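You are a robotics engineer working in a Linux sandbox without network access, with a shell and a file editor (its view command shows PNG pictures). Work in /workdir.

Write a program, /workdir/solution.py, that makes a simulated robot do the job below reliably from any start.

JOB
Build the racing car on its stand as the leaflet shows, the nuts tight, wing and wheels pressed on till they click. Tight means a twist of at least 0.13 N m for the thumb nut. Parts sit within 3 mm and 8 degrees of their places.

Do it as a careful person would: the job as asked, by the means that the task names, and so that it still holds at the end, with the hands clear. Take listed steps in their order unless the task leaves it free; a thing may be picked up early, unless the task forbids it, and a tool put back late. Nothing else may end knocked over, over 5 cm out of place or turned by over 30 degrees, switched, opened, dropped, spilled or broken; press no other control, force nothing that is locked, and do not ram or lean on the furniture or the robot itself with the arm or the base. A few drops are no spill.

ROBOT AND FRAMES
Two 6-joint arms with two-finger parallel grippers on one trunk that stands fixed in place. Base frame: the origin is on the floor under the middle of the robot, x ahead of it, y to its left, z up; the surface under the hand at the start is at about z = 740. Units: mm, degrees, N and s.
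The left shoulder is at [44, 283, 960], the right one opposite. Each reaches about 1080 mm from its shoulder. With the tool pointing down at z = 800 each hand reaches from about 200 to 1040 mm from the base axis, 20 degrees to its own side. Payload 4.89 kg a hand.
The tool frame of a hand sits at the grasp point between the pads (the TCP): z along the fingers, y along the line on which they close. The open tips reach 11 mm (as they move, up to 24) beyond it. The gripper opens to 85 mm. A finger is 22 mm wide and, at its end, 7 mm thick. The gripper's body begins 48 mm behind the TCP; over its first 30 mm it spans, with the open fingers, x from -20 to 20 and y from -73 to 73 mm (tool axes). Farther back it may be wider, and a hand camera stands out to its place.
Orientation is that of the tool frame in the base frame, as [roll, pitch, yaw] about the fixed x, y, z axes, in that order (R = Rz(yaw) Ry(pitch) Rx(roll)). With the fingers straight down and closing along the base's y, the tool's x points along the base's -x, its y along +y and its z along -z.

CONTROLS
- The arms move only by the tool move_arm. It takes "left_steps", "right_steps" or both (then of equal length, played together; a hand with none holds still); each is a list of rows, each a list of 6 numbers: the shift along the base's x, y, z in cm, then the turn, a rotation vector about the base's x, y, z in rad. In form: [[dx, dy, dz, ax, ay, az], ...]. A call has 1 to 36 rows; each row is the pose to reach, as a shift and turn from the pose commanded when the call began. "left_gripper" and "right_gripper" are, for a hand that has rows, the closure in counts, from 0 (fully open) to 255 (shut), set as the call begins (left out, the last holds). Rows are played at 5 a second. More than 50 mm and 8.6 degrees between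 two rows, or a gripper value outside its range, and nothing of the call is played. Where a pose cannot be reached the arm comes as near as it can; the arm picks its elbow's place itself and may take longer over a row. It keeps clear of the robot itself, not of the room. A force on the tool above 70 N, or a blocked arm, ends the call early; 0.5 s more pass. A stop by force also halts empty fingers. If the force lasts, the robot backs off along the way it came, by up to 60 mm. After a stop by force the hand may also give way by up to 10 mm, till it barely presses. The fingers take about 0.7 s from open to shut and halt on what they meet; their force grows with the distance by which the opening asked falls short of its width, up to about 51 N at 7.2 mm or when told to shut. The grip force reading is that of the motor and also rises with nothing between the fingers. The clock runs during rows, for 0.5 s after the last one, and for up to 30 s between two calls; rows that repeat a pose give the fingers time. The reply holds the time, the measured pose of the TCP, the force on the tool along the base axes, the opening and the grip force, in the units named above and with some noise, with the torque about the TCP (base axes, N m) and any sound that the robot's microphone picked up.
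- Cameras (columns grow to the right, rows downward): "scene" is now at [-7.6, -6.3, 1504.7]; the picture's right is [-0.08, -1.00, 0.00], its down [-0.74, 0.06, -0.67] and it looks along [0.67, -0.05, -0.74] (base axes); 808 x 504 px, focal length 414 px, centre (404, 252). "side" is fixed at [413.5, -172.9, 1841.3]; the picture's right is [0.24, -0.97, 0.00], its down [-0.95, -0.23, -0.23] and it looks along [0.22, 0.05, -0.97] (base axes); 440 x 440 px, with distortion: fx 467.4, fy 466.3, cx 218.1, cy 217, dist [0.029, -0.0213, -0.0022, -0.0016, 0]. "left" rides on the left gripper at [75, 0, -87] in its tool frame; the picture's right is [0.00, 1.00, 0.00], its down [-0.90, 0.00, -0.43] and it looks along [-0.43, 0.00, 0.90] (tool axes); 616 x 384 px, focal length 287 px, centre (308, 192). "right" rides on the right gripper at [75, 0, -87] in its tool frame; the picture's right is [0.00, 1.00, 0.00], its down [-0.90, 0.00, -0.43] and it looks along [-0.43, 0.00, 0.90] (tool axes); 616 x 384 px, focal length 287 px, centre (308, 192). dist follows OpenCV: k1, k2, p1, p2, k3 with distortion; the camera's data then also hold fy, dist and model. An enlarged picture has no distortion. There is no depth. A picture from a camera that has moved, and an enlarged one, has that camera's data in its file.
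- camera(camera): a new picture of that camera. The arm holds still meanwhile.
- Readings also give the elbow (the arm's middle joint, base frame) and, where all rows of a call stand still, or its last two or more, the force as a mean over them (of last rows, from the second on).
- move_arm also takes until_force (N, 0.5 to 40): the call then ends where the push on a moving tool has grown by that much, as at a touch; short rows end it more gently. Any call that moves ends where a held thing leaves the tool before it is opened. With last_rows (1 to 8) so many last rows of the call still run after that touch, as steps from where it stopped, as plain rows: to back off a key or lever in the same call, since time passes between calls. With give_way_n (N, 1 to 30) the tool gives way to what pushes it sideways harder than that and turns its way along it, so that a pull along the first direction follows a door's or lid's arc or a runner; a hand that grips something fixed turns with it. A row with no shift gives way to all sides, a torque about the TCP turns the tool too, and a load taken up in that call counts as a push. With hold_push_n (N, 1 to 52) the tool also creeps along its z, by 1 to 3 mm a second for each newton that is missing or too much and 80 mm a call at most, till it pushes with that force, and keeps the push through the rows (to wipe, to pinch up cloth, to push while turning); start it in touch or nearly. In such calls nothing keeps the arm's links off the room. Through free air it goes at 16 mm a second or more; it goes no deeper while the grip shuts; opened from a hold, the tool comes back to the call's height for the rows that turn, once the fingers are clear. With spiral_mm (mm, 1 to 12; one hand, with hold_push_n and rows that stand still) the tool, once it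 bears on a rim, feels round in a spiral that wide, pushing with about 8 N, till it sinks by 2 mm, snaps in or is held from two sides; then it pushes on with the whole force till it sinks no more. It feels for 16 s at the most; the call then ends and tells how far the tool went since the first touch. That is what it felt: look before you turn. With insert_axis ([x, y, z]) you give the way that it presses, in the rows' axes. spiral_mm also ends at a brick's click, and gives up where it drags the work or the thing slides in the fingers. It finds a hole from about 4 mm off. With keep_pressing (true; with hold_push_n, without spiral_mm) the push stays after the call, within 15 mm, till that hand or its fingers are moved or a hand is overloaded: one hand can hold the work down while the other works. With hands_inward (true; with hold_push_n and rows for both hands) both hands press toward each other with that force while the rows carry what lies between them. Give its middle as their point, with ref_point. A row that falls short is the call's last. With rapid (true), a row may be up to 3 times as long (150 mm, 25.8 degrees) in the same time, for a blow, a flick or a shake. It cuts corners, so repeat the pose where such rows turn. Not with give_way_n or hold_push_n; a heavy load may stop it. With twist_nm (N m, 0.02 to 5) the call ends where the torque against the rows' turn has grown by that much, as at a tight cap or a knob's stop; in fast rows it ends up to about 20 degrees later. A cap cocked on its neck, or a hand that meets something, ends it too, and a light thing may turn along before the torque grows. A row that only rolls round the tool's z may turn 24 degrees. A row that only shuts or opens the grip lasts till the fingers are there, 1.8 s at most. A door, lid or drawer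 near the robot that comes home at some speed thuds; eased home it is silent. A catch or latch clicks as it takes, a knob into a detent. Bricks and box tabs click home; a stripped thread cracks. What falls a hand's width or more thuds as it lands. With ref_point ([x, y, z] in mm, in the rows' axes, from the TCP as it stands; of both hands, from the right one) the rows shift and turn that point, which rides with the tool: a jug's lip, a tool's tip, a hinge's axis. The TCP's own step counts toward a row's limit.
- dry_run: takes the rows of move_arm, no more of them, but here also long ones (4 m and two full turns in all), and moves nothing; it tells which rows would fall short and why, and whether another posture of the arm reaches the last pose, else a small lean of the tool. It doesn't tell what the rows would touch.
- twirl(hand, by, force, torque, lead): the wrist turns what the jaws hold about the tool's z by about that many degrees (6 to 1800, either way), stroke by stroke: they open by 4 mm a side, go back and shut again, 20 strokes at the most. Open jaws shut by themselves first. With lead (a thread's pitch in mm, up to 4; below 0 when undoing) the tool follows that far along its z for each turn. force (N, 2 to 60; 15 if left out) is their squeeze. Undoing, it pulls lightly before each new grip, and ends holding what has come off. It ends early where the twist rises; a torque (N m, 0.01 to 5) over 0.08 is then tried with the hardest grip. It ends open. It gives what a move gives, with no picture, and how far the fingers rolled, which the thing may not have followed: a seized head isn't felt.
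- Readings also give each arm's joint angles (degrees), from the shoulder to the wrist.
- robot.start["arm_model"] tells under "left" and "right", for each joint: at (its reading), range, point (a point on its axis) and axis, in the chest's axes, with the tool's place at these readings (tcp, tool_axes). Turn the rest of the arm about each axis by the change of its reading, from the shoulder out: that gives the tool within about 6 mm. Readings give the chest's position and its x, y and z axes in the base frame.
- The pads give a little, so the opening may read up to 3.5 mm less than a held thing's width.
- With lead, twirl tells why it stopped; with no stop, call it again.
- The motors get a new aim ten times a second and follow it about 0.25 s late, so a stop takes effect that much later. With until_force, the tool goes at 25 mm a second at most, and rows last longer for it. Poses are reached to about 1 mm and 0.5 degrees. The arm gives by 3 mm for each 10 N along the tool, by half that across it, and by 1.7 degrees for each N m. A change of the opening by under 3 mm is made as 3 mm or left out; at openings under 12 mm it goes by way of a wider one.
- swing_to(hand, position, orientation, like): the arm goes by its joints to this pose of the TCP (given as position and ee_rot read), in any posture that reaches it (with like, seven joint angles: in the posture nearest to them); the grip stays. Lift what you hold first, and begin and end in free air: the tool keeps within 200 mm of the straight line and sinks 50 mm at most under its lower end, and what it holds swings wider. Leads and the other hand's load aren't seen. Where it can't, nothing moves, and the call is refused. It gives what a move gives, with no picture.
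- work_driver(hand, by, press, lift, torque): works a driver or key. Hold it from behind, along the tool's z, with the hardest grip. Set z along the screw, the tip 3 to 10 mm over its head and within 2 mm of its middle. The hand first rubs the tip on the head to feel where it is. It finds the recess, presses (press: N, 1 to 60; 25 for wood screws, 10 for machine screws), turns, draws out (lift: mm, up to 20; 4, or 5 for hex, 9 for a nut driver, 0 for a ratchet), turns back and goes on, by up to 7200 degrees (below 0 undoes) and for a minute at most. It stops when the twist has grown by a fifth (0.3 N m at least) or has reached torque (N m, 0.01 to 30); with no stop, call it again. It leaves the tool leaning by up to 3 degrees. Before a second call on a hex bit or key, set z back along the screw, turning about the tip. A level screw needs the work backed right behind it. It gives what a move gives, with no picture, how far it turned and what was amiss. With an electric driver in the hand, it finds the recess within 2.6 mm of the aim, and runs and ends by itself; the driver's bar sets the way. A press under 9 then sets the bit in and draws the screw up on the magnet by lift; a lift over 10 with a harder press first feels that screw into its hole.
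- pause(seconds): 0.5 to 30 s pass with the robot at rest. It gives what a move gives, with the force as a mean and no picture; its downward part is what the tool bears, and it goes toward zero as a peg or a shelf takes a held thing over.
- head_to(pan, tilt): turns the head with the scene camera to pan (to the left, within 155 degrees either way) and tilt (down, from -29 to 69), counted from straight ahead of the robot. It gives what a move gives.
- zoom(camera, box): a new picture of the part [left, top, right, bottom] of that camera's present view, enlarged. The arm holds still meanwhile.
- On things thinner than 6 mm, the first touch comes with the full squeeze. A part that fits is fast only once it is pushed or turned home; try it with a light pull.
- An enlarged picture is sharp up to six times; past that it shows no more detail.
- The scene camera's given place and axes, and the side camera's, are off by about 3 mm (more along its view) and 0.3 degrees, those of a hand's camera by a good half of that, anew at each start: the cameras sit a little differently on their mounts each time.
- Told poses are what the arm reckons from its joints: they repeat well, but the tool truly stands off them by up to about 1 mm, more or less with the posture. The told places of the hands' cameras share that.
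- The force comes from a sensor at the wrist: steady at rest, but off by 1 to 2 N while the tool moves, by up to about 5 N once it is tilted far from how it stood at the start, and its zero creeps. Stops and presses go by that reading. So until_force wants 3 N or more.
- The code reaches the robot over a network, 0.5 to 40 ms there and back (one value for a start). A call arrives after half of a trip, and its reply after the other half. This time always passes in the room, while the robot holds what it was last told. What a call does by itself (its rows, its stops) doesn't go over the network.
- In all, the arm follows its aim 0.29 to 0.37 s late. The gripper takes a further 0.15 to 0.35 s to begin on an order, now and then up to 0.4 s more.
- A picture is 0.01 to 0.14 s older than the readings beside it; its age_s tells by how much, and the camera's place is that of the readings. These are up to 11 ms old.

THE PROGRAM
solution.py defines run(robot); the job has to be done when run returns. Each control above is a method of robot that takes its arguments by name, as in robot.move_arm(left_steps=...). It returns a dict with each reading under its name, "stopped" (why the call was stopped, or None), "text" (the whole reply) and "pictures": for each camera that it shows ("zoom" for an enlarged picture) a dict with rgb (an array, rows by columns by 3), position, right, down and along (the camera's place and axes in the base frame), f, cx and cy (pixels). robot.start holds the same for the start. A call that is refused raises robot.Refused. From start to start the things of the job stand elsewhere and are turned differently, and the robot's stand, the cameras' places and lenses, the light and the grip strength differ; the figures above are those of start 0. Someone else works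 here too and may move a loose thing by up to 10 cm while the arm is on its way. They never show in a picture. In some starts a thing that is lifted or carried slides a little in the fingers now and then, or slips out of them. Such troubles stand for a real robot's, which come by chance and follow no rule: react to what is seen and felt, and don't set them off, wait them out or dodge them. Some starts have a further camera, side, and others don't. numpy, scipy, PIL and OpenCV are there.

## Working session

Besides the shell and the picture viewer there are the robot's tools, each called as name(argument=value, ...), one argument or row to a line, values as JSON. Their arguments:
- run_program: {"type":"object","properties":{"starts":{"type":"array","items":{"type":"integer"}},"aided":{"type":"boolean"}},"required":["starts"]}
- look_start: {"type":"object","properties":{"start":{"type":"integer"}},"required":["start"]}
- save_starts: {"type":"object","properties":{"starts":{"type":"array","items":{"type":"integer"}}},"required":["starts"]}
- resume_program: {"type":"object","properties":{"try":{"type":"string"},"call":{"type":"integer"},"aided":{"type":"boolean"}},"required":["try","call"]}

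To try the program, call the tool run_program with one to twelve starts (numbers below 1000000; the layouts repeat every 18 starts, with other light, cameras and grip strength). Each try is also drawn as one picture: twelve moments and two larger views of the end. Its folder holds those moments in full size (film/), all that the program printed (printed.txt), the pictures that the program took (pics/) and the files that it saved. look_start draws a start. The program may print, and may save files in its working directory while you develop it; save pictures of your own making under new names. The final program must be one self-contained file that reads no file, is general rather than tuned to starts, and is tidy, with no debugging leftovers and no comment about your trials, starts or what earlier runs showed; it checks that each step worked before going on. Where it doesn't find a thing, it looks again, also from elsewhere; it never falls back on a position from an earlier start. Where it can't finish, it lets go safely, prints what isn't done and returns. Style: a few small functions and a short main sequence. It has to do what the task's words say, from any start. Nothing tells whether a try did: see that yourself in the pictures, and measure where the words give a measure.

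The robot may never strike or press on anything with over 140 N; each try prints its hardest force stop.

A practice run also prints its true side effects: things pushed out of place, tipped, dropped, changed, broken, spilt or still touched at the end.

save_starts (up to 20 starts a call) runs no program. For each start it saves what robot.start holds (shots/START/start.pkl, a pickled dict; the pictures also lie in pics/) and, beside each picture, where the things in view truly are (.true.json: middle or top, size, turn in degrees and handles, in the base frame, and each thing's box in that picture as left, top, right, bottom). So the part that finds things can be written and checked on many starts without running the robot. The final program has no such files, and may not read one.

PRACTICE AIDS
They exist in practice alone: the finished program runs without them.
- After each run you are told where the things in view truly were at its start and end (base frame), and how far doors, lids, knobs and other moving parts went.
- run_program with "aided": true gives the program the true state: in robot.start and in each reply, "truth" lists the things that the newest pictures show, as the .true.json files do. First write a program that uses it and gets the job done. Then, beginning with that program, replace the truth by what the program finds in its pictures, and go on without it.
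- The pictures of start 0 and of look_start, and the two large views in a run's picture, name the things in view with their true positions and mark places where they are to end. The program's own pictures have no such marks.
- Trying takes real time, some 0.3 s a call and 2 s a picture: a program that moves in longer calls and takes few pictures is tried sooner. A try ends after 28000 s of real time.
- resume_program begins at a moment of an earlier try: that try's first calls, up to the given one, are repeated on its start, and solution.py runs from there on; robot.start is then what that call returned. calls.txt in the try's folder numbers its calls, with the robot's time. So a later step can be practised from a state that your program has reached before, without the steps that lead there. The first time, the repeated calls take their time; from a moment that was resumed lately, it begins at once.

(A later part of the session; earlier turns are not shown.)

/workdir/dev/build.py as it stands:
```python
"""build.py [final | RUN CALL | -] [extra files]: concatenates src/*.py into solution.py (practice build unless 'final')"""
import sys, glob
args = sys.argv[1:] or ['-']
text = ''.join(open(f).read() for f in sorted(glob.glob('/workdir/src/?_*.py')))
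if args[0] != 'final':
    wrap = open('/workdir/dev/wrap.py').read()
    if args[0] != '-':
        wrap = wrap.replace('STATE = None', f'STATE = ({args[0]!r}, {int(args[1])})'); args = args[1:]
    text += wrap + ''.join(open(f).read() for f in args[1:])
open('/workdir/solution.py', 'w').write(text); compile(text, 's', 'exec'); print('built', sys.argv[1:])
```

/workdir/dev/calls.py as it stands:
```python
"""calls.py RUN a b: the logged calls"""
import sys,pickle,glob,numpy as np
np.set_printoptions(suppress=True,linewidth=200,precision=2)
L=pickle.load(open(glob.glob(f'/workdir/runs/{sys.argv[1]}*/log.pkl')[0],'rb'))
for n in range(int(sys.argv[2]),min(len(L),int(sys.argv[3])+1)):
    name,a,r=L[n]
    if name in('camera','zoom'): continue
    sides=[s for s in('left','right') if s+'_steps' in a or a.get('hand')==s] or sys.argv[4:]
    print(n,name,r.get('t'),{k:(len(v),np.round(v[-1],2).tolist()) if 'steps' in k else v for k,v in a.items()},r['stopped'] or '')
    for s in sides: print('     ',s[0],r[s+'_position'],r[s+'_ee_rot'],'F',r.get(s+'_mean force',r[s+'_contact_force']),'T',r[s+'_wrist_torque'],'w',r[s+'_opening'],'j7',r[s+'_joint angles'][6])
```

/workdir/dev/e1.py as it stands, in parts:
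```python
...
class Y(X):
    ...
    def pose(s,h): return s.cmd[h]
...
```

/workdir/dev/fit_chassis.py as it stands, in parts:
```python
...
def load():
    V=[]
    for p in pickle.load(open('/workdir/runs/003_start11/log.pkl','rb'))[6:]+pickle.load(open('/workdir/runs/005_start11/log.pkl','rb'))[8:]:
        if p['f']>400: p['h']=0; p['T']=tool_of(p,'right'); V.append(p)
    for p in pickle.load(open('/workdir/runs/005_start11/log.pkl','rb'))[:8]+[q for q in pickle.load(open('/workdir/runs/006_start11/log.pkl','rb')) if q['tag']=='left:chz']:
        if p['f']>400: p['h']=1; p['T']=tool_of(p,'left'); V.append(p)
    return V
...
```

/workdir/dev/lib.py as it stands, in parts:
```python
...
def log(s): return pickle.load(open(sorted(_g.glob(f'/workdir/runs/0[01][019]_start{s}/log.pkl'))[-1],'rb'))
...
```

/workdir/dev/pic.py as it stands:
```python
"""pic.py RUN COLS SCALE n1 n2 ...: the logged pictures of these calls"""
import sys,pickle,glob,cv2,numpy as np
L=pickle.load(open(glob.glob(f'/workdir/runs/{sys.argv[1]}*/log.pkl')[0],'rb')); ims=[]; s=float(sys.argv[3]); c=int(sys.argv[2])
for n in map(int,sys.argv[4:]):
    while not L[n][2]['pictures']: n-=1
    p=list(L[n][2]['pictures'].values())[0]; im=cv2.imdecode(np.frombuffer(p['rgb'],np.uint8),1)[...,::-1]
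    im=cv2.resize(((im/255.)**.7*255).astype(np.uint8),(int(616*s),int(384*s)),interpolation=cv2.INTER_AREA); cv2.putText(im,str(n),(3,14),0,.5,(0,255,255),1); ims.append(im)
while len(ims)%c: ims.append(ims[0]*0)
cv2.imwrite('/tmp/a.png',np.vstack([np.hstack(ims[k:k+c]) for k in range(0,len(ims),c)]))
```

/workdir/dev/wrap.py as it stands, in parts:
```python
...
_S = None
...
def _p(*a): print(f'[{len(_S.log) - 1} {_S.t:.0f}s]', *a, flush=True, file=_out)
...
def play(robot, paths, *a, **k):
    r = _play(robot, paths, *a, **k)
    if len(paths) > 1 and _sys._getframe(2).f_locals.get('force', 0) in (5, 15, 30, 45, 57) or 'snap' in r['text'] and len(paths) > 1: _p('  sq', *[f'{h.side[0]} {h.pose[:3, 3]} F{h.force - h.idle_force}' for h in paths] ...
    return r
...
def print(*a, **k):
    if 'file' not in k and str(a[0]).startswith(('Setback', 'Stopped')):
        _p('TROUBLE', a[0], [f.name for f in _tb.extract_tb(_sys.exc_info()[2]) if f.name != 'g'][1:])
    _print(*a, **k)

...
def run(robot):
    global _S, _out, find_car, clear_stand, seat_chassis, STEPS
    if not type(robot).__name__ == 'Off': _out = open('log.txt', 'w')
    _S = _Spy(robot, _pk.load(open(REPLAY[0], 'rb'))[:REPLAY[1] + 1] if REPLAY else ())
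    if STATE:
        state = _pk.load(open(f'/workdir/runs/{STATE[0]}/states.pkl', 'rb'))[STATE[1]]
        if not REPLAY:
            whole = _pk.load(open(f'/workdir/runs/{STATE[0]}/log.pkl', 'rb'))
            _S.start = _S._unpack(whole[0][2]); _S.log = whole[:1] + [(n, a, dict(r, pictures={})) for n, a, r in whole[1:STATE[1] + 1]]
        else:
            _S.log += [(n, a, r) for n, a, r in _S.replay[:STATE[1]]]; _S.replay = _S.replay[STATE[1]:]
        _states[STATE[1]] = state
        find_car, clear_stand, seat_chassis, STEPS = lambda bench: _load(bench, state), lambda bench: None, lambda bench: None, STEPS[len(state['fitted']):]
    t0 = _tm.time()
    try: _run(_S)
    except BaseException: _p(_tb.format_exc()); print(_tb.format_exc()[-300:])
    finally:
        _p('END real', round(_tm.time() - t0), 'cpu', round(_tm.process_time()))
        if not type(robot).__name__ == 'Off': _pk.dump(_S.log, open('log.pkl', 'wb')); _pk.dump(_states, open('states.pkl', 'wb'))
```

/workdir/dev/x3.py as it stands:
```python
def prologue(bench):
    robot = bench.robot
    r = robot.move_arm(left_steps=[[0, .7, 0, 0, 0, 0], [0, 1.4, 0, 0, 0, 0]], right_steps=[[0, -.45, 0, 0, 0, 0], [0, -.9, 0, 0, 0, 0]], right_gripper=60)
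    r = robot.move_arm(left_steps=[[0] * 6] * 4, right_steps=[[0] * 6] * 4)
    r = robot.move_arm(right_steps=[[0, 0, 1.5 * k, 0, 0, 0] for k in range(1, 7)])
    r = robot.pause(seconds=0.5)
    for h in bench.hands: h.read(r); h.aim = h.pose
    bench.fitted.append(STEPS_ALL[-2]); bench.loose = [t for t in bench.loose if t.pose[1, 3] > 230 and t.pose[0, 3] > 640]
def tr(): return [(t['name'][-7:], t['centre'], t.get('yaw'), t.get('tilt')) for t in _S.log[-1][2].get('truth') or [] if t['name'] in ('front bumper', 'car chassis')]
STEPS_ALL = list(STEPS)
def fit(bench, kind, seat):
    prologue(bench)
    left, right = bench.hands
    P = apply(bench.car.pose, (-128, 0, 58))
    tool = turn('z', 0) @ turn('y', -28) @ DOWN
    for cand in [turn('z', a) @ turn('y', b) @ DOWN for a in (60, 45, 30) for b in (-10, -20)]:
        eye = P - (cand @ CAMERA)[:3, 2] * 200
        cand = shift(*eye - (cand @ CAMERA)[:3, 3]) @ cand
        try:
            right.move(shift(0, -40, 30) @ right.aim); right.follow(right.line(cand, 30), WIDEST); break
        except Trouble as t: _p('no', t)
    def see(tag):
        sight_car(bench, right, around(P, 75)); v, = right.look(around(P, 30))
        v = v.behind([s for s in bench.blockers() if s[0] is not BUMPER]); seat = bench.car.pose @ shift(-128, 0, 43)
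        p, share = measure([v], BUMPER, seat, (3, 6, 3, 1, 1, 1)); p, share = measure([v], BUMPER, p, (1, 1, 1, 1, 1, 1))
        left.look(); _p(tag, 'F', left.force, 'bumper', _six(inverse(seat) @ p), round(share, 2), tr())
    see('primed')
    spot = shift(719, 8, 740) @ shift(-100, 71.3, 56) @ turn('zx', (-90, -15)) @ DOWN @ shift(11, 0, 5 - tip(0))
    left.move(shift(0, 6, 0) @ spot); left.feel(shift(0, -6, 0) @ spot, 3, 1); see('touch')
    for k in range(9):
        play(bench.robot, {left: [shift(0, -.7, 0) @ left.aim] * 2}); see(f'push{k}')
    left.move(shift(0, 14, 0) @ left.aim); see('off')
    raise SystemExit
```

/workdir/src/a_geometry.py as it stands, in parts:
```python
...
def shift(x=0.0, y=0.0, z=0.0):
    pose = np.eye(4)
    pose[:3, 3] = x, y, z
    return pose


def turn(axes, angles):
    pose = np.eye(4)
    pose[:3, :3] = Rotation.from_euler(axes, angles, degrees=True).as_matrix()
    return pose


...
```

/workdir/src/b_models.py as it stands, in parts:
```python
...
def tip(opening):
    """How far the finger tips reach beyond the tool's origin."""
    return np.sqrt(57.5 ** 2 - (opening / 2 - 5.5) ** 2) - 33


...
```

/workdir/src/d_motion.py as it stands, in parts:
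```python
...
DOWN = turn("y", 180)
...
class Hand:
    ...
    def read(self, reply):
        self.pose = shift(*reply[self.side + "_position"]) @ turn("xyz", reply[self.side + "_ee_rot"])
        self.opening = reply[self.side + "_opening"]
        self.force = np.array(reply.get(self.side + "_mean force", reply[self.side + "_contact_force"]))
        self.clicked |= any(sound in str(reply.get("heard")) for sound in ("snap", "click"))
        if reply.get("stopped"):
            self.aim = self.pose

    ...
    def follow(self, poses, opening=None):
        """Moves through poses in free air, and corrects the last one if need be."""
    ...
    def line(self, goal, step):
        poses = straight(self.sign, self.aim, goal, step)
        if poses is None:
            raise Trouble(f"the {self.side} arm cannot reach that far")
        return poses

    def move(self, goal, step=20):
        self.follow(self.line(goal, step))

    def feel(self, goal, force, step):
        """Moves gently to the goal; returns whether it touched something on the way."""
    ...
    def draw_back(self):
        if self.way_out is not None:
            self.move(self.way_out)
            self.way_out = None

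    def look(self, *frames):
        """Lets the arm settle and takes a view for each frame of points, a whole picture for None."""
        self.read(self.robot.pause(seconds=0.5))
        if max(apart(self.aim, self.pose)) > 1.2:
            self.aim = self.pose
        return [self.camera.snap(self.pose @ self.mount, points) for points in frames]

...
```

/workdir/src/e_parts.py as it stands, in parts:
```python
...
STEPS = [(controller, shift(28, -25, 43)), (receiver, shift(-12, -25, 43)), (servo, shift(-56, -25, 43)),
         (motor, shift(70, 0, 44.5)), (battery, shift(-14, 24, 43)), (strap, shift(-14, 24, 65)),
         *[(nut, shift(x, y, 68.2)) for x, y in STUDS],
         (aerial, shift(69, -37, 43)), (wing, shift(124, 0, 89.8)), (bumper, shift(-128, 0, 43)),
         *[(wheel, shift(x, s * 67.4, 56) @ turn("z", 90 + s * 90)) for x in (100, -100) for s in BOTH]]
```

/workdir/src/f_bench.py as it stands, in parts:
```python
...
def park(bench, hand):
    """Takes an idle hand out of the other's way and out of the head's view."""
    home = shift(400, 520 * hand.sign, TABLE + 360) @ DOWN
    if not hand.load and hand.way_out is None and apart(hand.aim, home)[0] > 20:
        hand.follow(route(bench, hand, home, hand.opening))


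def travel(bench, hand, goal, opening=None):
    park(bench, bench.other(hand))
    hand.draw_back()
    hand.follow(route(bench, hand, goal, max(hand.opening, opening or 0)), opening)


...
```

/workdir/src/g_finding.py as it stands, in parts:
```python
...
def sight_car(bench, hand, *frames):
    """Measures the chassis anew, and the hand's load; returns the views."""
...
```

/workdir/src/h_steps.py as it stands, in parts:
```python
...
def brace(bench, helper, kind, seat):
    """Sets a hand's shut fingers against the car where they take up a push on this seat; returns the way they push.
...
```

```bash
cd /workdir/dev && python3 pic.py 034_start9 2 1.4 487 489 493 495; grep '  car' ../runs/034_start9/log.txt | head -4; python3 calls.py 034_start9 484 492
```

```text
[480 1107s]   car right [ 1.87 -0.42 -0.59  0.01  0.03  0.84] 0.68
[487 1114s]   car right [ 1.8  -0.43 -0.65 -0.02  0.04  0.8 ] 0.67
[493 1118s]   car right [ 1.69 -0.53 -0.63 -0.04  0.05  0.77] 0.63
[499 1123s]   car right [ 1.68 -0.57 -0.62 -0.06  0.05  0.76] 0.63
484 move_arm 1110.9 {'left_steps': (2, [0.05, -0.03, -0.09, -0.0, -0.0, -0.01])} 
      l [618.2, 101.5, 811.6] [180.0, 15.3, 90.1] F [0.4, 0.5, -1.1] T [-0.12, 0.05, 0.0] w 0.0 j7 -77.6
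485 move_arm 1113.1 {'until_force': 3, 'left_steps': (13, [0.0, -1.2, 0.0, 0.0, -0.0, 0.0])} stopped in row 8 (left hand): the force on the tool changed by as much as was asked; the commanded pose now lies on the row's line, as far along as the tool got
      l [618.9, 96.3, 811.7] [180.0, 15.3, 90.1] F [0.2, 1.1, -2.0] T [-0.15, 0.03, 0.01] w 0.0 j7 -77.1
486 pause 1114.1 {'seconds': 0.5} 
488 pause 1115.3 {'seconds': 0.5} 
490 pause 1116.4 {'seconds': 0.5} 
491 move_arm 1117.5 {'left_steps': (2, [0.0, -0.07, 0.0, 0.0, 0.0, 0.0])} 
      l [619.1, 96.2, 811.7] [-180.0, 15.2, 90.1] F [0.3, 3.5, -2.2] T [-0.12, -0.04, 0.03] w 0.0 j7 -77.0
492 pause 1118.5 {'seconds': 0.5} 
```

View /tmp/a.png

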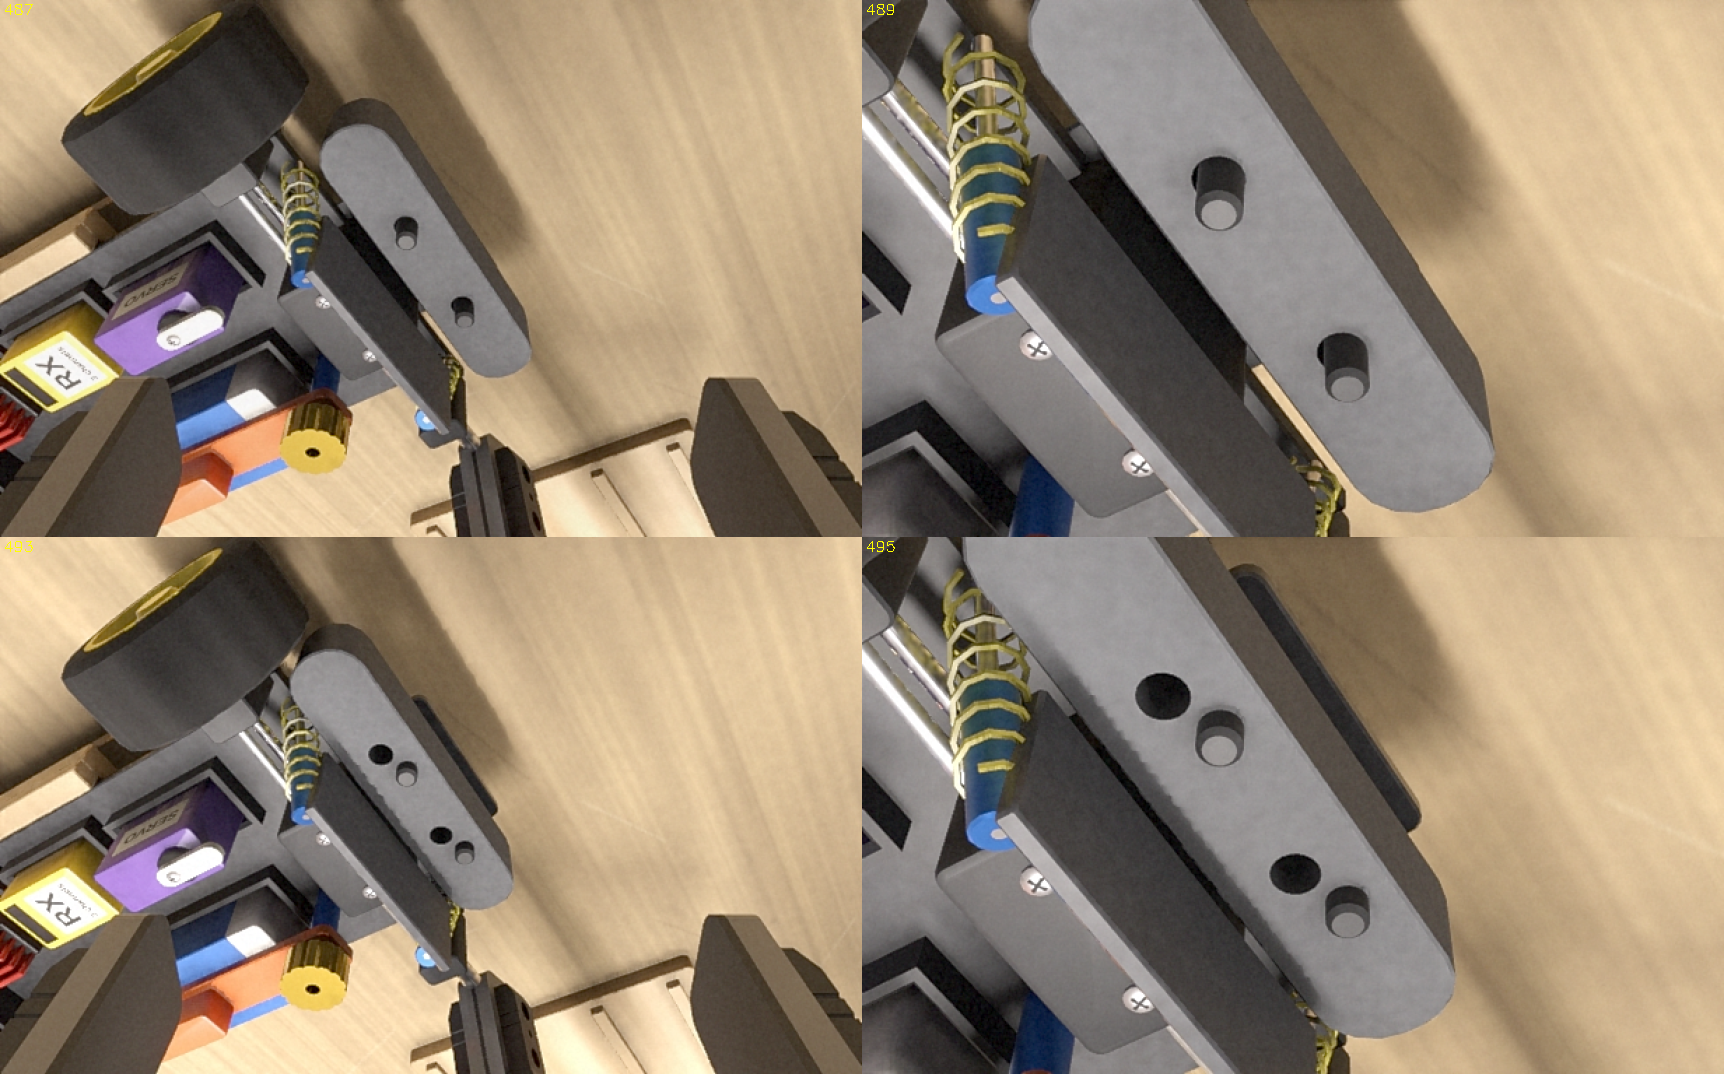

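```bash
cd /workdir && python3 - <<'E'
s=open('dev/x3.py').read()
s=s[:s.index('def fit(')]+'''def fit(bench, kind, seat):
    prologue(bench)
    left, right = bench.hands
    spot = shift(719, 8, 740) @ shift(-100, 71.3, 56) @ turn('zx', (-90, -15)) @ DOWN @ shift(11, 0, 5 - tip(0))
    left.move(shift(0, 6, 0) @ spot); left.feel(shift(0, -6, 0) @ spot, 3, 1)
    for k in range(9):
        play(bench.robot, {left: [shift(0, -.7, 0) @ left.aim] * 3}); left.look(); t = tr()
        if abs(t[0][1][1] - 8) > 5: break
    _p('jumped', k, t); s = 1 if t[0][1][1] > 8 else -1
    left.move(shift(0, 14, 0) @ left.aim); left.move(shift(0, 0, 60) @ left.aim)
    hand = right
    goal = lambda: bench.car.pose @ shift(-140.3, s * (53 + 7.5), 57.5) @ DOWN @ shift(z=-tip(0))
    park(bench, left); right.follow(right.line(shift(0, 8 * s, 60) @ goal(), 30), 0)
    sight_car(bench, hand, None)
    hand.move(shift(0, 8 * s, 60) @ goal()); _p(hand.feel(shift(0, 5 * s, 0) @ goal(), 4, 4)); hand.look(); f0 = hand.force
    hand.feel(shift(0, -5 * s, 0) @ goal(), 3, 1)
    for k in range(16):
        play(bench.robot, {hand: [shift(0, -.8 * s, 0) @ hand.aim] * 3}); hand.look(); t = tr()
        _p(k, hand.pose[:3, 3], 'F', hand.force - f0, t)
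        if np.linalg.norm(hand.force - f0) > 24 or t[0][1][2] < 792: break
    hand.move(shift(0, 14 * s, 0) @ hand.aim); hand.move(shift(20, 0, 60) @ hand.aim); hand.look(None); _p(tr())
    _sys.exit()
'''
open('dev/x3.py','w').write(s)
E
sed -i 's/except BaseException: _p(_tb.format_exc()); print(_tb.format_exc()\[-300:\])/except SystemExit as e: _p("exit", e)\n    except BaseException: _p(_tb.format_exc()); print(_tb.format_exc()[-300:])/' dev/wrap.py
python3 dev/build.py 023_start9 472 dev/x3.py
```

```text
built ['023_start9', '472', 'dev/x3.py']
```

resume_program(
  try="023_start9",
  call=509,
  aided=true,
)

```text
start 9: the program ran to its end; ended at 1155 s after 41 calls; force stops 0; side effects: none; picture: runs/035_start9/film.png
truly, at the start (base frame, mm): car battery middle [634.0, 350.0, 751.0], turned -84.0 degrees; finned controller middle [666.0, -203.0, 751.0], turned 9.0 degrees; small receiver middle [722.0, -176.0, 749.0], turned -61.0 degrees; steering servo middle [559.0, -96.0, 757.0], turned 177.0 degrees; car motor middle [570.0, -3.0, 753.0], turned -84.0 degrees; battery strap middle [775.0, 267.0, 747.0], turned -154.0 degrees; front bumper middle [577.0, -286.0, 748.0], turned -22.0 degrees; aerial tube middle [699.0, -279.0, 808.0], turned -77.0 degrees; racing wheel middle [586.0, 262.0, 776.0], turned -1.0 degrees; racing wheel middle [586.0, 194.0, 776.0], turned 180.0 degrees; racing wheel middle [670.0, 261.0, 776.0], turned -1.0 degrees; racing wheel middle [670.0, 193.0, 776.0], turned 180.0 degrees; thumb nut middle [649.0, -76.0, 746.0], turned -154.0 degrees; thumb nut middle [845.0, -260.0, 746.0], turned -74.0 degrees; rear wing middle [767.0, -83.0, 750.0], turned -24.0 degrees; wheel board middle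 [627.0, 228.0, 746.0], turned -91.0 degrees
truly, at the end (base frame, mm): car battery middle [705.0, 34.0, 794.0], turned -89.0 degrees; finned controller middle [747.0, -15.0, 794.0], turned 91.0 degrees; small receiver middle [707.0, -15.0, 792.0], turned -89.0 degrees; steering servo middle [660.0, -16.0, 800.0], turned -89.0 degrees; car motor middle [789.0, 11.0, 798.0], turned -90.0 degrees; battery strap middle [704.0, 34.0, 812.0], turned -89.0 degrees; front bumper middle [591.0, 9.0, 791.0], turned 91.0 degrees; aerial tube middle [788.0, -26.0, 843.0], turned -59.0 degrees; racing wheel middle [818.0, 80.0, 796.0], turned 1.0 degrees; racing wheel middle [620.0, -60.0, 796.0], turned -179.0 degrees; racing wheel middle [671.0, 261.0, 776.0], turned 0.0 degrees; racing wheel middle [820.0, -57.0, 796.0], turned -179.0 degrees; thumb nut middle [645.0, 33.0, 815.0], turned -82.0 degrees; thumb nut middle [763.0, 35.0, 815.0], turned -58.0 degrees; rear wing middle [849.0, 12.0, 840.0], turned -89.0 degrees; car chassis middle [715.0, 10.0, 810.0], turned -89.0 degrees
```

```bash
cd /workdir && cat runs/035_start9/log.txt | cut -c1-250
```

```text
[478 1106s]   feel True goal-pose [-0.1  -7.7  -0.57] F [ 0.5  1.3 -1. ]
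[496 1127s] jumped 8 [(' bumper', [591.0, 8.0, 791.0], 91.0, 0), ('chassis', [715.0, 10.0, 811.0], -89.0, 0)]
[503 1139s]   car right [ 1.77 -0.29 -0.48  0.03  0.04  0.87] 0.69
[505 1144s] False
[507 1148s]   feel False goal-pose [ 0.04 -0.43  0.19] F [ 0.6 -0.4  0.2]
[509 1151s] 0 [580.1 -47.6 821.6] F [-0.18 -0.03 -0.28] [(' bumper', [591.0, 9.0, 791.0], 91.0, 0), ('chassis', [715.0, 10.0, 810.0], -89.0, 0)]
[513 1154s] [(' bumper', [591.0, 9.0, 791.0], 91.0, 0), ('chassis', [715.0, 10.0, 810.0], -89.0, 0)]
[513 1154s] exit 
[513 1154s] END real 100 cpu 1
```

```bash
cd /workdir && python3 - <<'E'
s=open('dev/x3.py').read()
a=s.index("    prologue(bench)\n"); b=s.index("    _p('jumped'")
s=s[:a]+'''    left, right = bench.hands
    for name, args, _ in _pk.load(open('/workdir/runs/034_start9/log.pkl', 'rb'))[473:493]: r = getattr(bench.robot, name)(**args)
    for h in bench.hands: h.read(r); h.aim = h.pose
    bench.fitted.append(STEPS_ALL[-2]); bench.loose = [t for t in bench.loose if t.pose[1, 3] > 230 and t.pose[0, 3] > 640]
    for k in range(19):
        left.look(); t = tr()
        if abs(t[0][1][1] - 8) > 5: break
        play(bench.robot, {left: [shift(0, -1.5 if k % 6 < 3 else 1.5, 0) @ left.aim] * 3})
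'''+s[b:]
open('dev/x3.py','w').write(s)
E
python3 dev/build.py 023_start9 472 dev/x3.py
```

```text
built ['023_start9', '472', 'dev/x3.py']
```

resume_program(
  try="023_start9",
  call=509,
  aided=true,
)

```text
start 9: the program ran to its end; ended at 1187 s after 74 calls; force stops 0; side effects: none; picture: runs/036_start9/film.png
truly, at the start (base frame, mm): car battery middle [634.0, 350.0, 751.0], turned -84.0 degrees; finned controller middle [666.0, -203.0, 751.0], turned 9.0 degrees; small receiver middle [722.0, -176.0, 749.0], turned -61.0 degrees; steering servo middle [559.0, -96.0, 757.0], turned 177.0 degrees; car motor middle [570.0, -3.0, 753.0], turned -84.0 degrees; battery strap middle [775.0, 267.0, 747.0], turned -154.0 degrees; front bumper middle [577.0, -286.0, 748.0], turned -22.0 degrees; aerial tube middle [699.0, -279.0, 808.0], turned -77.0 degrees; racing wheel middle [586.0, 262.0, 776.0], turned -1.0 degrees; racing wheel middle [586.0, 194.0, 776.0], turned 180.0 degrees; racing wheel middle [670.0, 261.0, 776.0], turned -1.0 degrees; racing wheel middle [670.0, 193.0, 776.0], turned 180.0 degrees; thumb nut middle [649.0, -76.0, 746.0], turned -154.0 degrees; thumb nut middle [845.0, -260.0, 746.0], turned -74.0 degrees; rear wing middle [767.0, -83.0, 750.0], turned -24.0 degrees; wheel board middle [627.0, 228.0, 746.0], turned -91.0 degrees
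truly, at the end (base frame, mm): car battery middle [705.0, 34.0, 794.0], turned -89.0 degrees; finned controller middle [747.0, -15.0, 794.0], turned 91.0 degrees; small receiver middle [707.0, -15.0, 792.0], turned -89.0 degrees; steering servo middle [660.0, -16.0, 800.0], turned -89.0 degrees; car motor middle [789.0, 11.0, 798.0], turned -90.0 degrees; battery strap middle [704.0, 34.0, 812.0], turned -89.0 degrees; front bumper middle [591.0, 9.0, 791.0], turned 91.0 degrees; aerial tube middle [788.0, -26.0, 843.0], turned -59.0 degrees; racing wheel middle [818.0, 80.0, 796.0], turned 1.0 degrees; racing wheel middle [620.0, -60.0, 796.0], turned -179.0 degrees; racing wheel middle [671.0, 261.0, 776.0], turned 0.0 degrees; racing wheel middle [820.0, -57.0, 796.0], turned -179.0 degrees; thumb nut middle [645.0, 33.0, 815.0], turned -82.0 degrees; thumb nut middle [763.0, 35.0, 815.0], turned -58.0 degrees; rear wing middle [849.0, 12.0, 840.0], turned -89.0 degrees; car chassis middle [715.0, 10.0, 810.0], turned -89.0 degrees
```

```bash
cd /workdir && cat runs/036_start9/log.txt | cut -c1-250
```

```text
[530 1162s] jumped 18 [(' bumper', [591.0, 8.0, 791.0], 91.0, 0), ('chassis', [715.0, 10.0, 811.0], -89.0, 0)]
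[536 1172s]   car right [ 1.52 -0.21 -0.41  0.04  0.04  0.85] 0.71
[538 1177s] False
[540 1181s]   feel False goal-pose [0.29 0.1  0.37] F [ 0.7 -0.9  0.3]
[542 1184s] 0 [579.7 -46.7 821.5] F [-0.18 -0.24 -0.1 ] [(' bumper', [591.0, 9.0, 791.0], 91.0, 0), ('chassis', [715.0, 10.0, 810.0], -89.0, 0)]
[546 1187s] [(' bumper', [591.0, 9.0, 791.0], 91.0, 0), ('chassis', [715.0, 10.0, 810.0], -89.0, 0)]
[546 1187s] exit 
[546 1187s] END real 221 cpu 1
```

```bash
cd /workdir
cat > dev/x3.py <<'E'

def tr(): return [(t['name'][-7:], t['centre'], t.get('yaw'), t.get('tilt')) for t in _S.log[-1][2].get('truth') or [] if t['name'] in ('front bumper', 'car chassis')]
def fit(bench, kind, seat):
    left, right = bench.hands
    hand, s = right, -1
    goal = lambda: bench.car.pose @ shift(-140.3, s * (53 + 7.5), 57.5) @ DOWN @ shift(z=-tip(0))
    travel(bench, hand, shift(0, 8 * s, 60) @ goal(), 0)
    sight_car(bench, hand, None)
    hand.move(shift(0, 8 * s, 60) @ goal()); _p(hand.feel(shift(0, 5 * s, 0) @ goal(), 4, 4)); hand.look(); f0 = hand.force
    _p(tr())
    hand.feel(shift(0, -5 * s, 0) @ goal(), 3, 1)
    for k in range(16):
        play(bench.robot, {hand: [shift(0, -.8 * s, 0) @ hand.aim] * 3}); hand.look(); t = tr()
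        _p(k, hand.pose[:3, 3], 'F', hand.force - f0, t)
        if np.linalg.norm(hand.force - f0) > 24 or t[0][1][2] < 792: break
    hand.move(shift(0, 14 * s, 0) @ hand.aim); hand.move(shift(20, 0, 60) @ hand.aim); hand.look(None); _p(tr())
    _sys.exit()
E
python3 dev/build.py 023_start9 521 dev/x3.py; sed -n '518,524p' runs/023_start9/calls.txt | cut -c1-150
```

```text
built ['023_start9', '521', 'dev/x3.py']
518 1109.8 s move_arm
519 1110.8 s pause
520 1110.8 s camera
521 1110.9 s zoom
522 1115.1 s move_arm
523 1117.0 s move_arm
524 1118.0 s pause
```

resume_program(
  try="023_start9",
  call=521,
  aided=true,
)

```text
start 9: the program ran to its end; ended at 1168 s after 43 calls; force stops 0; side effects: none; picture: runs/037_start9/film.png
truly, at the start (base frame, mm): car battery middle [634.0, 350.0, 751.0], turned -84.0 degrees; finned controller middle [666.0, -203.0, 751.0], turned 9.0 degrees; small receiver middle [722.0, -176.0, 749.0], turned -61.0 degrees; steering servo middle [559.0, -96.0, 757.0], turned 177.0 degrees; car motor middle [570.0, -3.0, 753.0], turned -84.0 degrees; battery strap middle [775.0, 267.0, 747.0], turned -154.0 degrees; front bumper middle [577.0, -286.0, 748.0], turned -22.0 degrees; aerial tube middle [699.0, -279.0, 808.0], turned -77.0 degrees; racing wheel middle [586.0, 262.0, 776.0], turned -1.0 degrees; racing wheel middle [586.0, 194.0, 776.0], turned 180.0 degrees; racing wheel middle [670.0, 261.0, 776.0], turned -1.0 degrees; racing wheel middle [670.0, 193.0, 776.0], turned 180.0 degrees; thumb nut middle [649.0, -76.0, 746.0], turned -154.0 degrees; thumb nut middle [845.0, -260.0, 746.0], turned -74.0 degrees; rear wing middle [767.0, -83.0, 750.0], turned -24.0 degrees; wheel board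 middle [627.0, 228.0, 746.0], turned -91.0 degrees
truly, at the end (base frame, mm): car battery middle [706.0, 34.0, 794.0], turned -90.0 degrees; finned controller middle [747.0, -15.0, 794.0], turned 90.0 degrees; small receiver middle [707.0, -15.0, 792.0], turned -90.0 degrees; steering servo middle [660.0, -15.0, 800.0], turned -91.0 degrees; car motor middle [789.0, 9.0, 798.0], turned -91.0 degrees; battery strap middle [705.0, 34.0, 812.0], turned -91.0 degrees; front bumper middle [595.0, 4.0, 794.0], turned 89.0 degrees; aerial tube middle [788.0, -28.0, 843.0], turned -60.0 degrees; racing wheel middle [820.0, 78.0, 796.0], turned 0.0 degrees; racing wheel middle [619.0, -58.0, 796.0], turned 179.0 degrees; racing wheel middle [671.0, 261.0, 776.0], turned 0.0 degrees; racing wheel middle [819.0, -60.0, 796.0], turned 179.0 degrees; thumb nut middle [647.0, 35.0, 815.0], turned -83.0 degrees; thumb nut middle [765.0, 34.0, 815.0], turned -59.0 degrees; rear wing middle [849.0, 9.0, 840.0], turned -91.0 degrees; car chassis middle [716.0, 10.0, 810.0], turned -91.0 degrees
```

```bash
cd /workdir && cat runs/037_start9/log.txt | cut -c1-250
```

```text
[525 1119s]   car right [ 1.47 -0.17 -0.53  0.03  0.01  0.85] 0.62
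[527 1124s] False
[528 1125s] [(' bumper', [594.0, 1.0, 794.0], 91.0, 0), ('chassis', [715.0, 10.0, 810.0], -89.0, 0)]
[529 1128s]   feel True goal-pose [0.18 1.15 0.29] F [ 0.4 -1.5 -0.1]
[531 1131s] 0 [579.5 -48.4 821.4] F [-0.92 -2.74 -0.16] [(' bumper', [594.0, 4.0, 794.0], 90.0, 0), ('chassis', [715.0, 10.0, 810.0], -90.0, 0)]
[533 1133s] 1 [579.4 -48.3 821.3] F [-1.16 -2.51 -0.22] [(' bumper', [594.0, 4.0, 794.0], 90.0, 0), ('chassis', [715.0, 10.0, 810.0], -90.0, 0)]
[535 1135s] 2 [579.3 -47.8 821.3] F [-3.46 -4.15  0.35] [(' bumper', [594.0, 4.0, 794.0], 89.0, 0), ('chassis', [715.0, 10.0, 810.0], -91.0, 0)]
[537 1138s] 3 [579.4 -47.5 821.5] F [-3.68 -6.19  0.45] [(' bumper', [594.0, 4.0, 794.0], 89.0, 0), ('chassis', [715.0, 10.0, 810.0], -91.0, 0)]
[539 1140s] 4 [579.4 -47.4 821.5] F [-3.83 -6.96  0.48] [(' bumper', [594.0, 4.0, 794.0], 89.0, 0), ('chassis', [715.0, 10.0, 810.0], -91.0, 0)]
[541 1142s] 5 [579.5 -47.2 821.5] F [-4.1  -9.35  0.69] [(' bumper', [594.0, 5.0, 794.0], 89.0, 0), ('chassis', [715.0, 10.0, 810.0], -91.0, 0)]
[543 1145s] 6 [579.5 -47.  821.4] F [ -4.28 -12.02   0.93] [(' bumper', [594.0, 5.0, 794.0], 89.0, 0), ('chassis', [715.0, 10.0, 810.0], -91.0, 0)]
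[545 1147s] 7 [579.5 -47.  821.4] F [ -4.11 -11.94   0.88] [(' bumper', [594.0, 5.0, 794.0], 89.0, 0), ('chassis', [715.0, 10.0, 810.0], -91.0, 0)]
[547 1149s] 8 [579.5 -46.8 821.5] F [ -4.39 -14.81   1.12] [(' bumper', [594.0, 5.0, 794.0], 89.0, 0), ('chassis', [715.0, 10.0, 810.0], -91.0, 0)]
[549 1152s] 9 [579.6 -46.5 821.5] F [ -4.63 -17.57   1.37] [(' bumper', [594.0, 5.0, 794.0], 89.0, 0), ('chassis', [715.0, 10.0, 811.0], -91.0, 0)]
[551 1154s] 10 [579.6 -46.5 821.5] F [ -4.47 -17.42   1.35] [(' bumper', [594.0, 5.0, 794.0], 89.0, 0), ('chassis', [715.0, 10.0, 811.0], -91.0, 0)]
[553 1156s] 11 [579.5 -46.2 821.5] F [ -4.78 -20.44   1.61] [(' bumper', [594.0, 5.0, 794.0], 89.0, 0), ('chassis', [715.0, 10.0, 811.0], -91.0, 0)]
[555 1159s] 12 [579.5 -45.9 821.5] F [ -4.88 -23.28   1.93] [(' bumper', [594.0, 5.0, 794.0], 89.0, 0), ('chassis', [715.0, 10.0, 811.0], -91.0, 0)]
[557 1161s] 13 [579.6 -45.9 821.5] F [ -4.75 -23.07   1.9 ] [(' bumper', [594.0, 5.0, 794.0], 89.0, 0), ('chassis', [715.0, 10.0, 811.0], -91.0, 0)]
[559 1163s] 14 [579.7 -45.6 821.6] F [ -4.98 -26.08   2.21] [(' bumper', [594.0, 5.0, 794.0], 89.0, 0), ('chassis', [715.0, 10.0, 811.0], -91.0, 0)]
[564 1168s] [(' bumper', [595.0, 4.0, 794.0], 89.0, 0), ('chassis', [716.0, 10.0, 810.0], -91.0, 0)]
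[564 1168s] exit 
[564 1168s] END real 135 cpu 1
```

```bash
cd /workdir; cd dev && cat > t7.py <<'E'
from lib import *
import glob
for run in sys.argv[1:]:
    L=pickle.load(open(glob.glob(f'/workdir/runs/{run}*/log.pkl')[0],'rb')); last=None; print(run,len(L)); out=[]
    for n,(name,a,r) in enumerate(L):
        T={t['name']:t for t in r.get('truth') or []}
        if r.get('heard'): out.append(f"<{n} {r['heard']}>")
        if 'front bumper' in T and 'car chassis' in T and 785<T['front bumper']['centre'][2]<798:
            b,c=T['front bumper'],T['car chassis']; k=((b['yaw']%180)-90,(c['yaw']%180)-90,b['centre'][2]-791)
            if k!=last: out.append(f"{n}:b{k[0]:+.0f}c{k[1]:+.0f}"+(f"z{k[2]:+.0f}" if k[2] else ''))
            last=k
    print(' '.join(out))
E
python3 t7.py 021_start9 022_start9 023_start9 024_start9 025_start21 025_start25 026_start9
```

```text
021_start9 602
<343 snap> 373:b+1c+0 393:b+1c+1 397:b+1c+0 402:b+0c+0 406:b+1c+0 407:b+0c+0 <410 snap> 414:b+1c+0 415:b+0c+0z+1 416:b+1c+1 439:b+0c+0 <442 thud>
022_start9 657
<343 snap> 373:b-1c+0 390:b+0c+0 394:b-1c+0 398:b+0c+0 <407 snap> 412:b+0c+1z+1 413:b+0c+1 414:b-1c+0 415:b-1c-1 416:b-2c-1z+2 434:b-2c-1z+3 436:b-2c-1z+2 437:b-3c-2z+2 446:b-3c-3z+2 455:b-4c-3z+2 462:b-5c-4z+2 468:b-7c-7z+3 477:b-9c-8z+3 509:b+6c+6z+3 541:b+6c+6z+2
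023_start9 573
<343 snap> 373:b-1c+0 393:b+0c+0z+1 394:b+0c+0 397:b-1c+0 <410 snap> 416:b-1c+0z+1 418:b+0c+0 421:b+0c+1 442:b+0c+0 446:b+0c+1 <457 snap> <507 snap> 510:b+1c+1z+4 516:b+1c+1z+3 <553 snap> 557:b+1c+1z+4 560:b+1c+1z+3Traceback (most recent call last):
  File "/workdir/dev/t7.py", line 4, in <module>
    L=pickle.load(open(glob.glob(f'/workdir/runs/{run}*/log.pkl')[0],'rb')); last=None; print(run,len(L)); out=[]
                       ~~~~~~~~~~~~~~~~~~~~~~~~~~~~~~~~~~~~~~~~~~^^^
IndexError: list index out of range
```

```bash
cd /workdir/dev && python3 t7.py 025_start21 025_start25; ls ../runs/024_start9 ../runs/026_start9; cat ../runs/024_start9/printed.txt | head -30 | cut -c1-200; grep -n 'SEAT bumper' ../runs/02[1235]*/log.txt | cut -c1-220
```

```text
025_start21 619
<359 snap> 401:b+1c+0 427:b-1c+0 431:b-2c+0 432:b-2c-1 434:b-2c+0 435:b-2c-1 <437 snap> 443:b-2c+0z+1 444:b-2c-1z+1 445:b-2c-1 469:b-2c+0 478:b-1c+0 479:b-2c+0 481:b-1c+0 491:b-1c+0z+1 492:b-1c+0 <494 snap> 497:b-1c+0z+1 498:b-1c+0 <545 snap> 547:b-1c+0z+1 549:b+0c+0z+4 550:b+0c+0z+5 576:b+1c+1z+5 582:b+0c+0z+5 <590 snap>
025_start25 728
<377 snap> 425:b+0c+1 445:b+1c+1 450:b+0c+1 451:b+1c+1 458:b+1c+0 <459 snap> 460:b+0c+0 491:b-1c-1 604:b+0c+0 <614 snap> 645:b+0c+0z+1 650:b+0c+0 <660 snap> 662:b+0c+0z+1 663:b+0c+0 664:b+0c+0z+1 666:b+0c+0 <708 snap> 711:b+0c+0z+1 714:b+0c+0 715:b+0c+0z+1 717:b+0c+0
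../runs/024_start9:
calls.txt
film
film.png
pics
printed.txt
solution.py

../runs/026_start9:
calls.txt
film
film.png
pics
printed.txt
solution.py
start 1096.8 [('bumper', [591.0, 8.0, 791.0], 90.0, 0)] None [0.1, 28.4, -2.5] [0.4, -26.5, -0.8]
cam None [('bumper', [591.0, 8.0, 791.0], 90.0, 0)] None None None
510 1098.2 [('bumper', [591.0, 8.0, 792.0], 91.0, 0)] None [-0.3, 14.1, -3.7] [1.6, -13.5, -0.5]
511 1099.5 [('bumper', [591.0, 8.0, 792.0], 91.0, 0)] None [-0.4, 7.6, -3.8] [0.5, -8.0, -0.1]
512 1100.8 [('bumper', [591.0, 8.0, 792.0], 91.0, 0)] None [0.0, 5.0, -3.4] [0.7, -4.7, -0.4]
513 1102.3 [('bumper', [591.0, 8.0, 792.0], 91.0, 0)] None [-0.2, 4.4, -1.1] [0.7, -0.3, -0.6]
514 1103.7 [('bumper', [591.0, 8.0, 792.0], 91.0, 0)] None [-0.1, 2.0, -1.2] [0.6, -0.4, -0.8]
515 1105.0 [('bumper', [591.0, 8.0, 792.0], 91.0, 0)] None [0.5, 0.2, -1.0] [0.7, -0.2, -1.1]
516 1107.1 [('bumper', [591.0, 8.0, 791.0], 91.0, 0)] None [0.5, 0.9, -0.9] [1.1, -0.7, -0.2]
517 1108.6 [('bumper', [591.0, 8.0, 791.0], 91.0, 0)] None [0.1, 0.5, -1.0] [0.7, -0.4, -0.3]
518 1110.1 [('bumper', [591.0, 8.0, 791.0], 91.0, 0)] None [-0.2, 0.8, -1.3] [0.8, -0.3, -0.3]
cam None [('bumper', [591.0, 8.0, 791.0], 91.0, 0)] None None None
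[{'name': 'front bumper', 'centre': [591.0, 8.0, 791.0], 'size': [92.0, 20.0, 17.0], 'yaw': 91.0, 'tilt': 0, 'foot_top_z': [783.0, 800.0]}]
../runs/021_start9/log.txt:8:[377 888s] SEAT bumper 0.78 [ 0.05  0.33 -0.32 -0.11 -0.35  0.18] true-est [-0.9  0.4 -0.7] yaw 91.0 tilt 0
../runs/022_start9/log.txt:8:[377 888s] SEAT bumper True 3 0.78 [ 0.3  0.3 -0.2 -0.1 -0.1 -0.7] true-est [-0.5  0.5 -0.5] yaw 89.0 tilt 0
../runs/025_start21/log.txt:160:[404 881s] SEAT bumper True 3 0.73 [-0.1  0.2 -0.4 -0.1 -0.4  0.9] true-est [ 0.3 -1.  -1.2] yaw -89.0 tilt 0
../runs/025_start25/log.txt:176:[429 965s] SEAT bumper True 3 0.74 [ 0.4  0.8 -0.4  0.  -0.2 -0.3] true-est [ 0.8 -0.1 -0.6] yaw 90.0 tilt 0
```

```bash
cd /workdir && cat > dev/x3.py <<'E'

def tr(): return [(t['name'][-7:], t['centre'], t.get('yaw'), t.get('tilt')) for t in _S.log[-1][2].get('truth') or [] if t['name'] in ('front bumper', 'car chassis')]
def fit(bench, kind, seat):
    left, right = bench.hands
    hand, s = right, -1
    goal = lambda: bench.car.pose @ shift(-140.3, s * (53 + 7.5), 57.5) @ turn('x', 8) @ DOWN @ shift(z=-tip(0))
    travel(bench, hand, shift(0, 8 * s, 60) @ goal(), 0)
    sight_car(bench, hand, None)
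    hand.move(shift(0, 8 * s, 60) @ goal()); hand.way_out = hand.aim; _p(hand.feel(shift(0, 5 * s, 0) @ goal(), 4, 4)); hand.look(); hand.idle_force = hand.force
    _p(tr())
    hand.feel(shift(0, -5 * s, 0) @ goal(), 3, 1)
    way = brace(bench, left, wheel, STEPS[0][1] @ shift(y=0) if False else shift(-100, -67.4, 56))
    ways = {hand: -way, left: way}
    for force in (4, 6, 10, 15, 20, 25, 30, 35, 40, 44, 48, 52, 56, 60, 62, 62, 62, 62):
        paths = {}
        for h, w in ways.items():
            lack = force + (h.force - h.idle_force) @ w
            paths[h] = [shift(*w * np.clip(0.2 * lack, -2, 2.5)) @ h.aim] * 4
        r = play(bench.robot, paths); t = tr()
        _p(force, hand.pose[:3, 3], 'F', hand.force - hand.idle_force, left.force - left.idle_force, t)
        if r['stopped'] or t[0][1][2] < 792: break
    for k in range(8):
        play(bench.robot, {h: [shift(*-w * 2.5) @ h.aim] * 2 for h, w in ways.items()})
    hand.draw_back(); left.draw_back(); hand.look(None); _p(tr())
    _sys.exit()
E
python3 dev/build.py 023_start9 521 dev/x3.py
```

```text
built ['023_start9', '521', 'dev/x3.py']
```

resume_program(
  try="023_start9",
  call=521,
  aided=true,
)

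```text
start 9: the program ran to its end; ended at 1178 s after 42 calls; force stops 0; side effects: none; picture: runs/038_start9/film.png
truly, at the start (base frame, mm): car battery middle [634.0, 350.0, 751.0], turned -84.0 degrees; finned controller middle [666.0, -203.0, 751.0], turned 9.0 degrees; small receiver middle [722.0, -176.0, 749.0], turned -61.0 degrees; steering servo middle [559.0, -96.0, 757.0], turned 177.0 degrees; car motor middle [570.0, -3.0, 753.0], turned -84.0 degrees; battery strap middle [775.0, 267.0, 747.0], turned -154.0 degrees; front bumper middle [577.0, -286.0, 748.0], turned -22.0 degrees; aerial tube middle [699.0, -279.0, 808.0], turned -77.0 degrees; racing wheel middle [586.0, 262.0, 776.0], turned -1.0 degrees; racing wheel middle [586.0, 194.0, 776.0], turned 180.0 degrees; racing wheel middle [670.0, 261.0, 776.0], turned -1.0 degrees; racing wheel middle [670.0, 193.0, 776.0], turned 180.0 degrees; thumb nut middle [649.0, -76.0, 746.0], turned -154.0 degrees; thumb nut middle [845.0, -260.0, 746.0], turned -74.0 degrees; rear wing middle [767.0, -83.0, 750.0], turned -24.0 degrees; wheel board middle [627.0, 228.0, 746.0], turned -91.0 degrees
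truly, at the end (base frame, mm): car battery middle [704.0, 34.0, 794.0], turned -89.0 degrees; finned controller middle [746.0, -15.0, 794.0], turned 91.0 degrees; small receiver middle [706.0, -15.0, 792.0], turned -90.0 degrees; steering servo middle [659.0, -16.0, 800.0], turned -90.0 degrees; car motor middle [788.0, 10.0, 798.0], turned -90.0 degrees; battery strap middle [704.0, 34.0, 812.0], turned -90.0 degrees; front bumper middle [594.0, 2.0, 794.0], turned 90.0 degrees; aerial tube middle [788.0, -27.0, 843.0], turned -59.0 degrees; racing wheel middle [818.0, 79.0, 796.0], turned 1.0 degrees; racing wheel middle [619.0, -60.0, 796.0], turned -180.0 degrees; racing wheel middle [671.0, 261.0, 776.0], turned 0.0 degrees; racing wheel middle [819.0, -58.0, 796.0], turned -180.0 degrees; thumb nut middle [645.0, 33.0, 815.0], turned -82.0 degrees; thumb nut middle [763.0, 34.0, 815.0], turned -58.0 degrees; rear wing middle [848.0, 11.0, 840.0], turned -90.0 degrees; car chassis middle [715.0, 10.0, 810.0], turned -90.0 degrees
```

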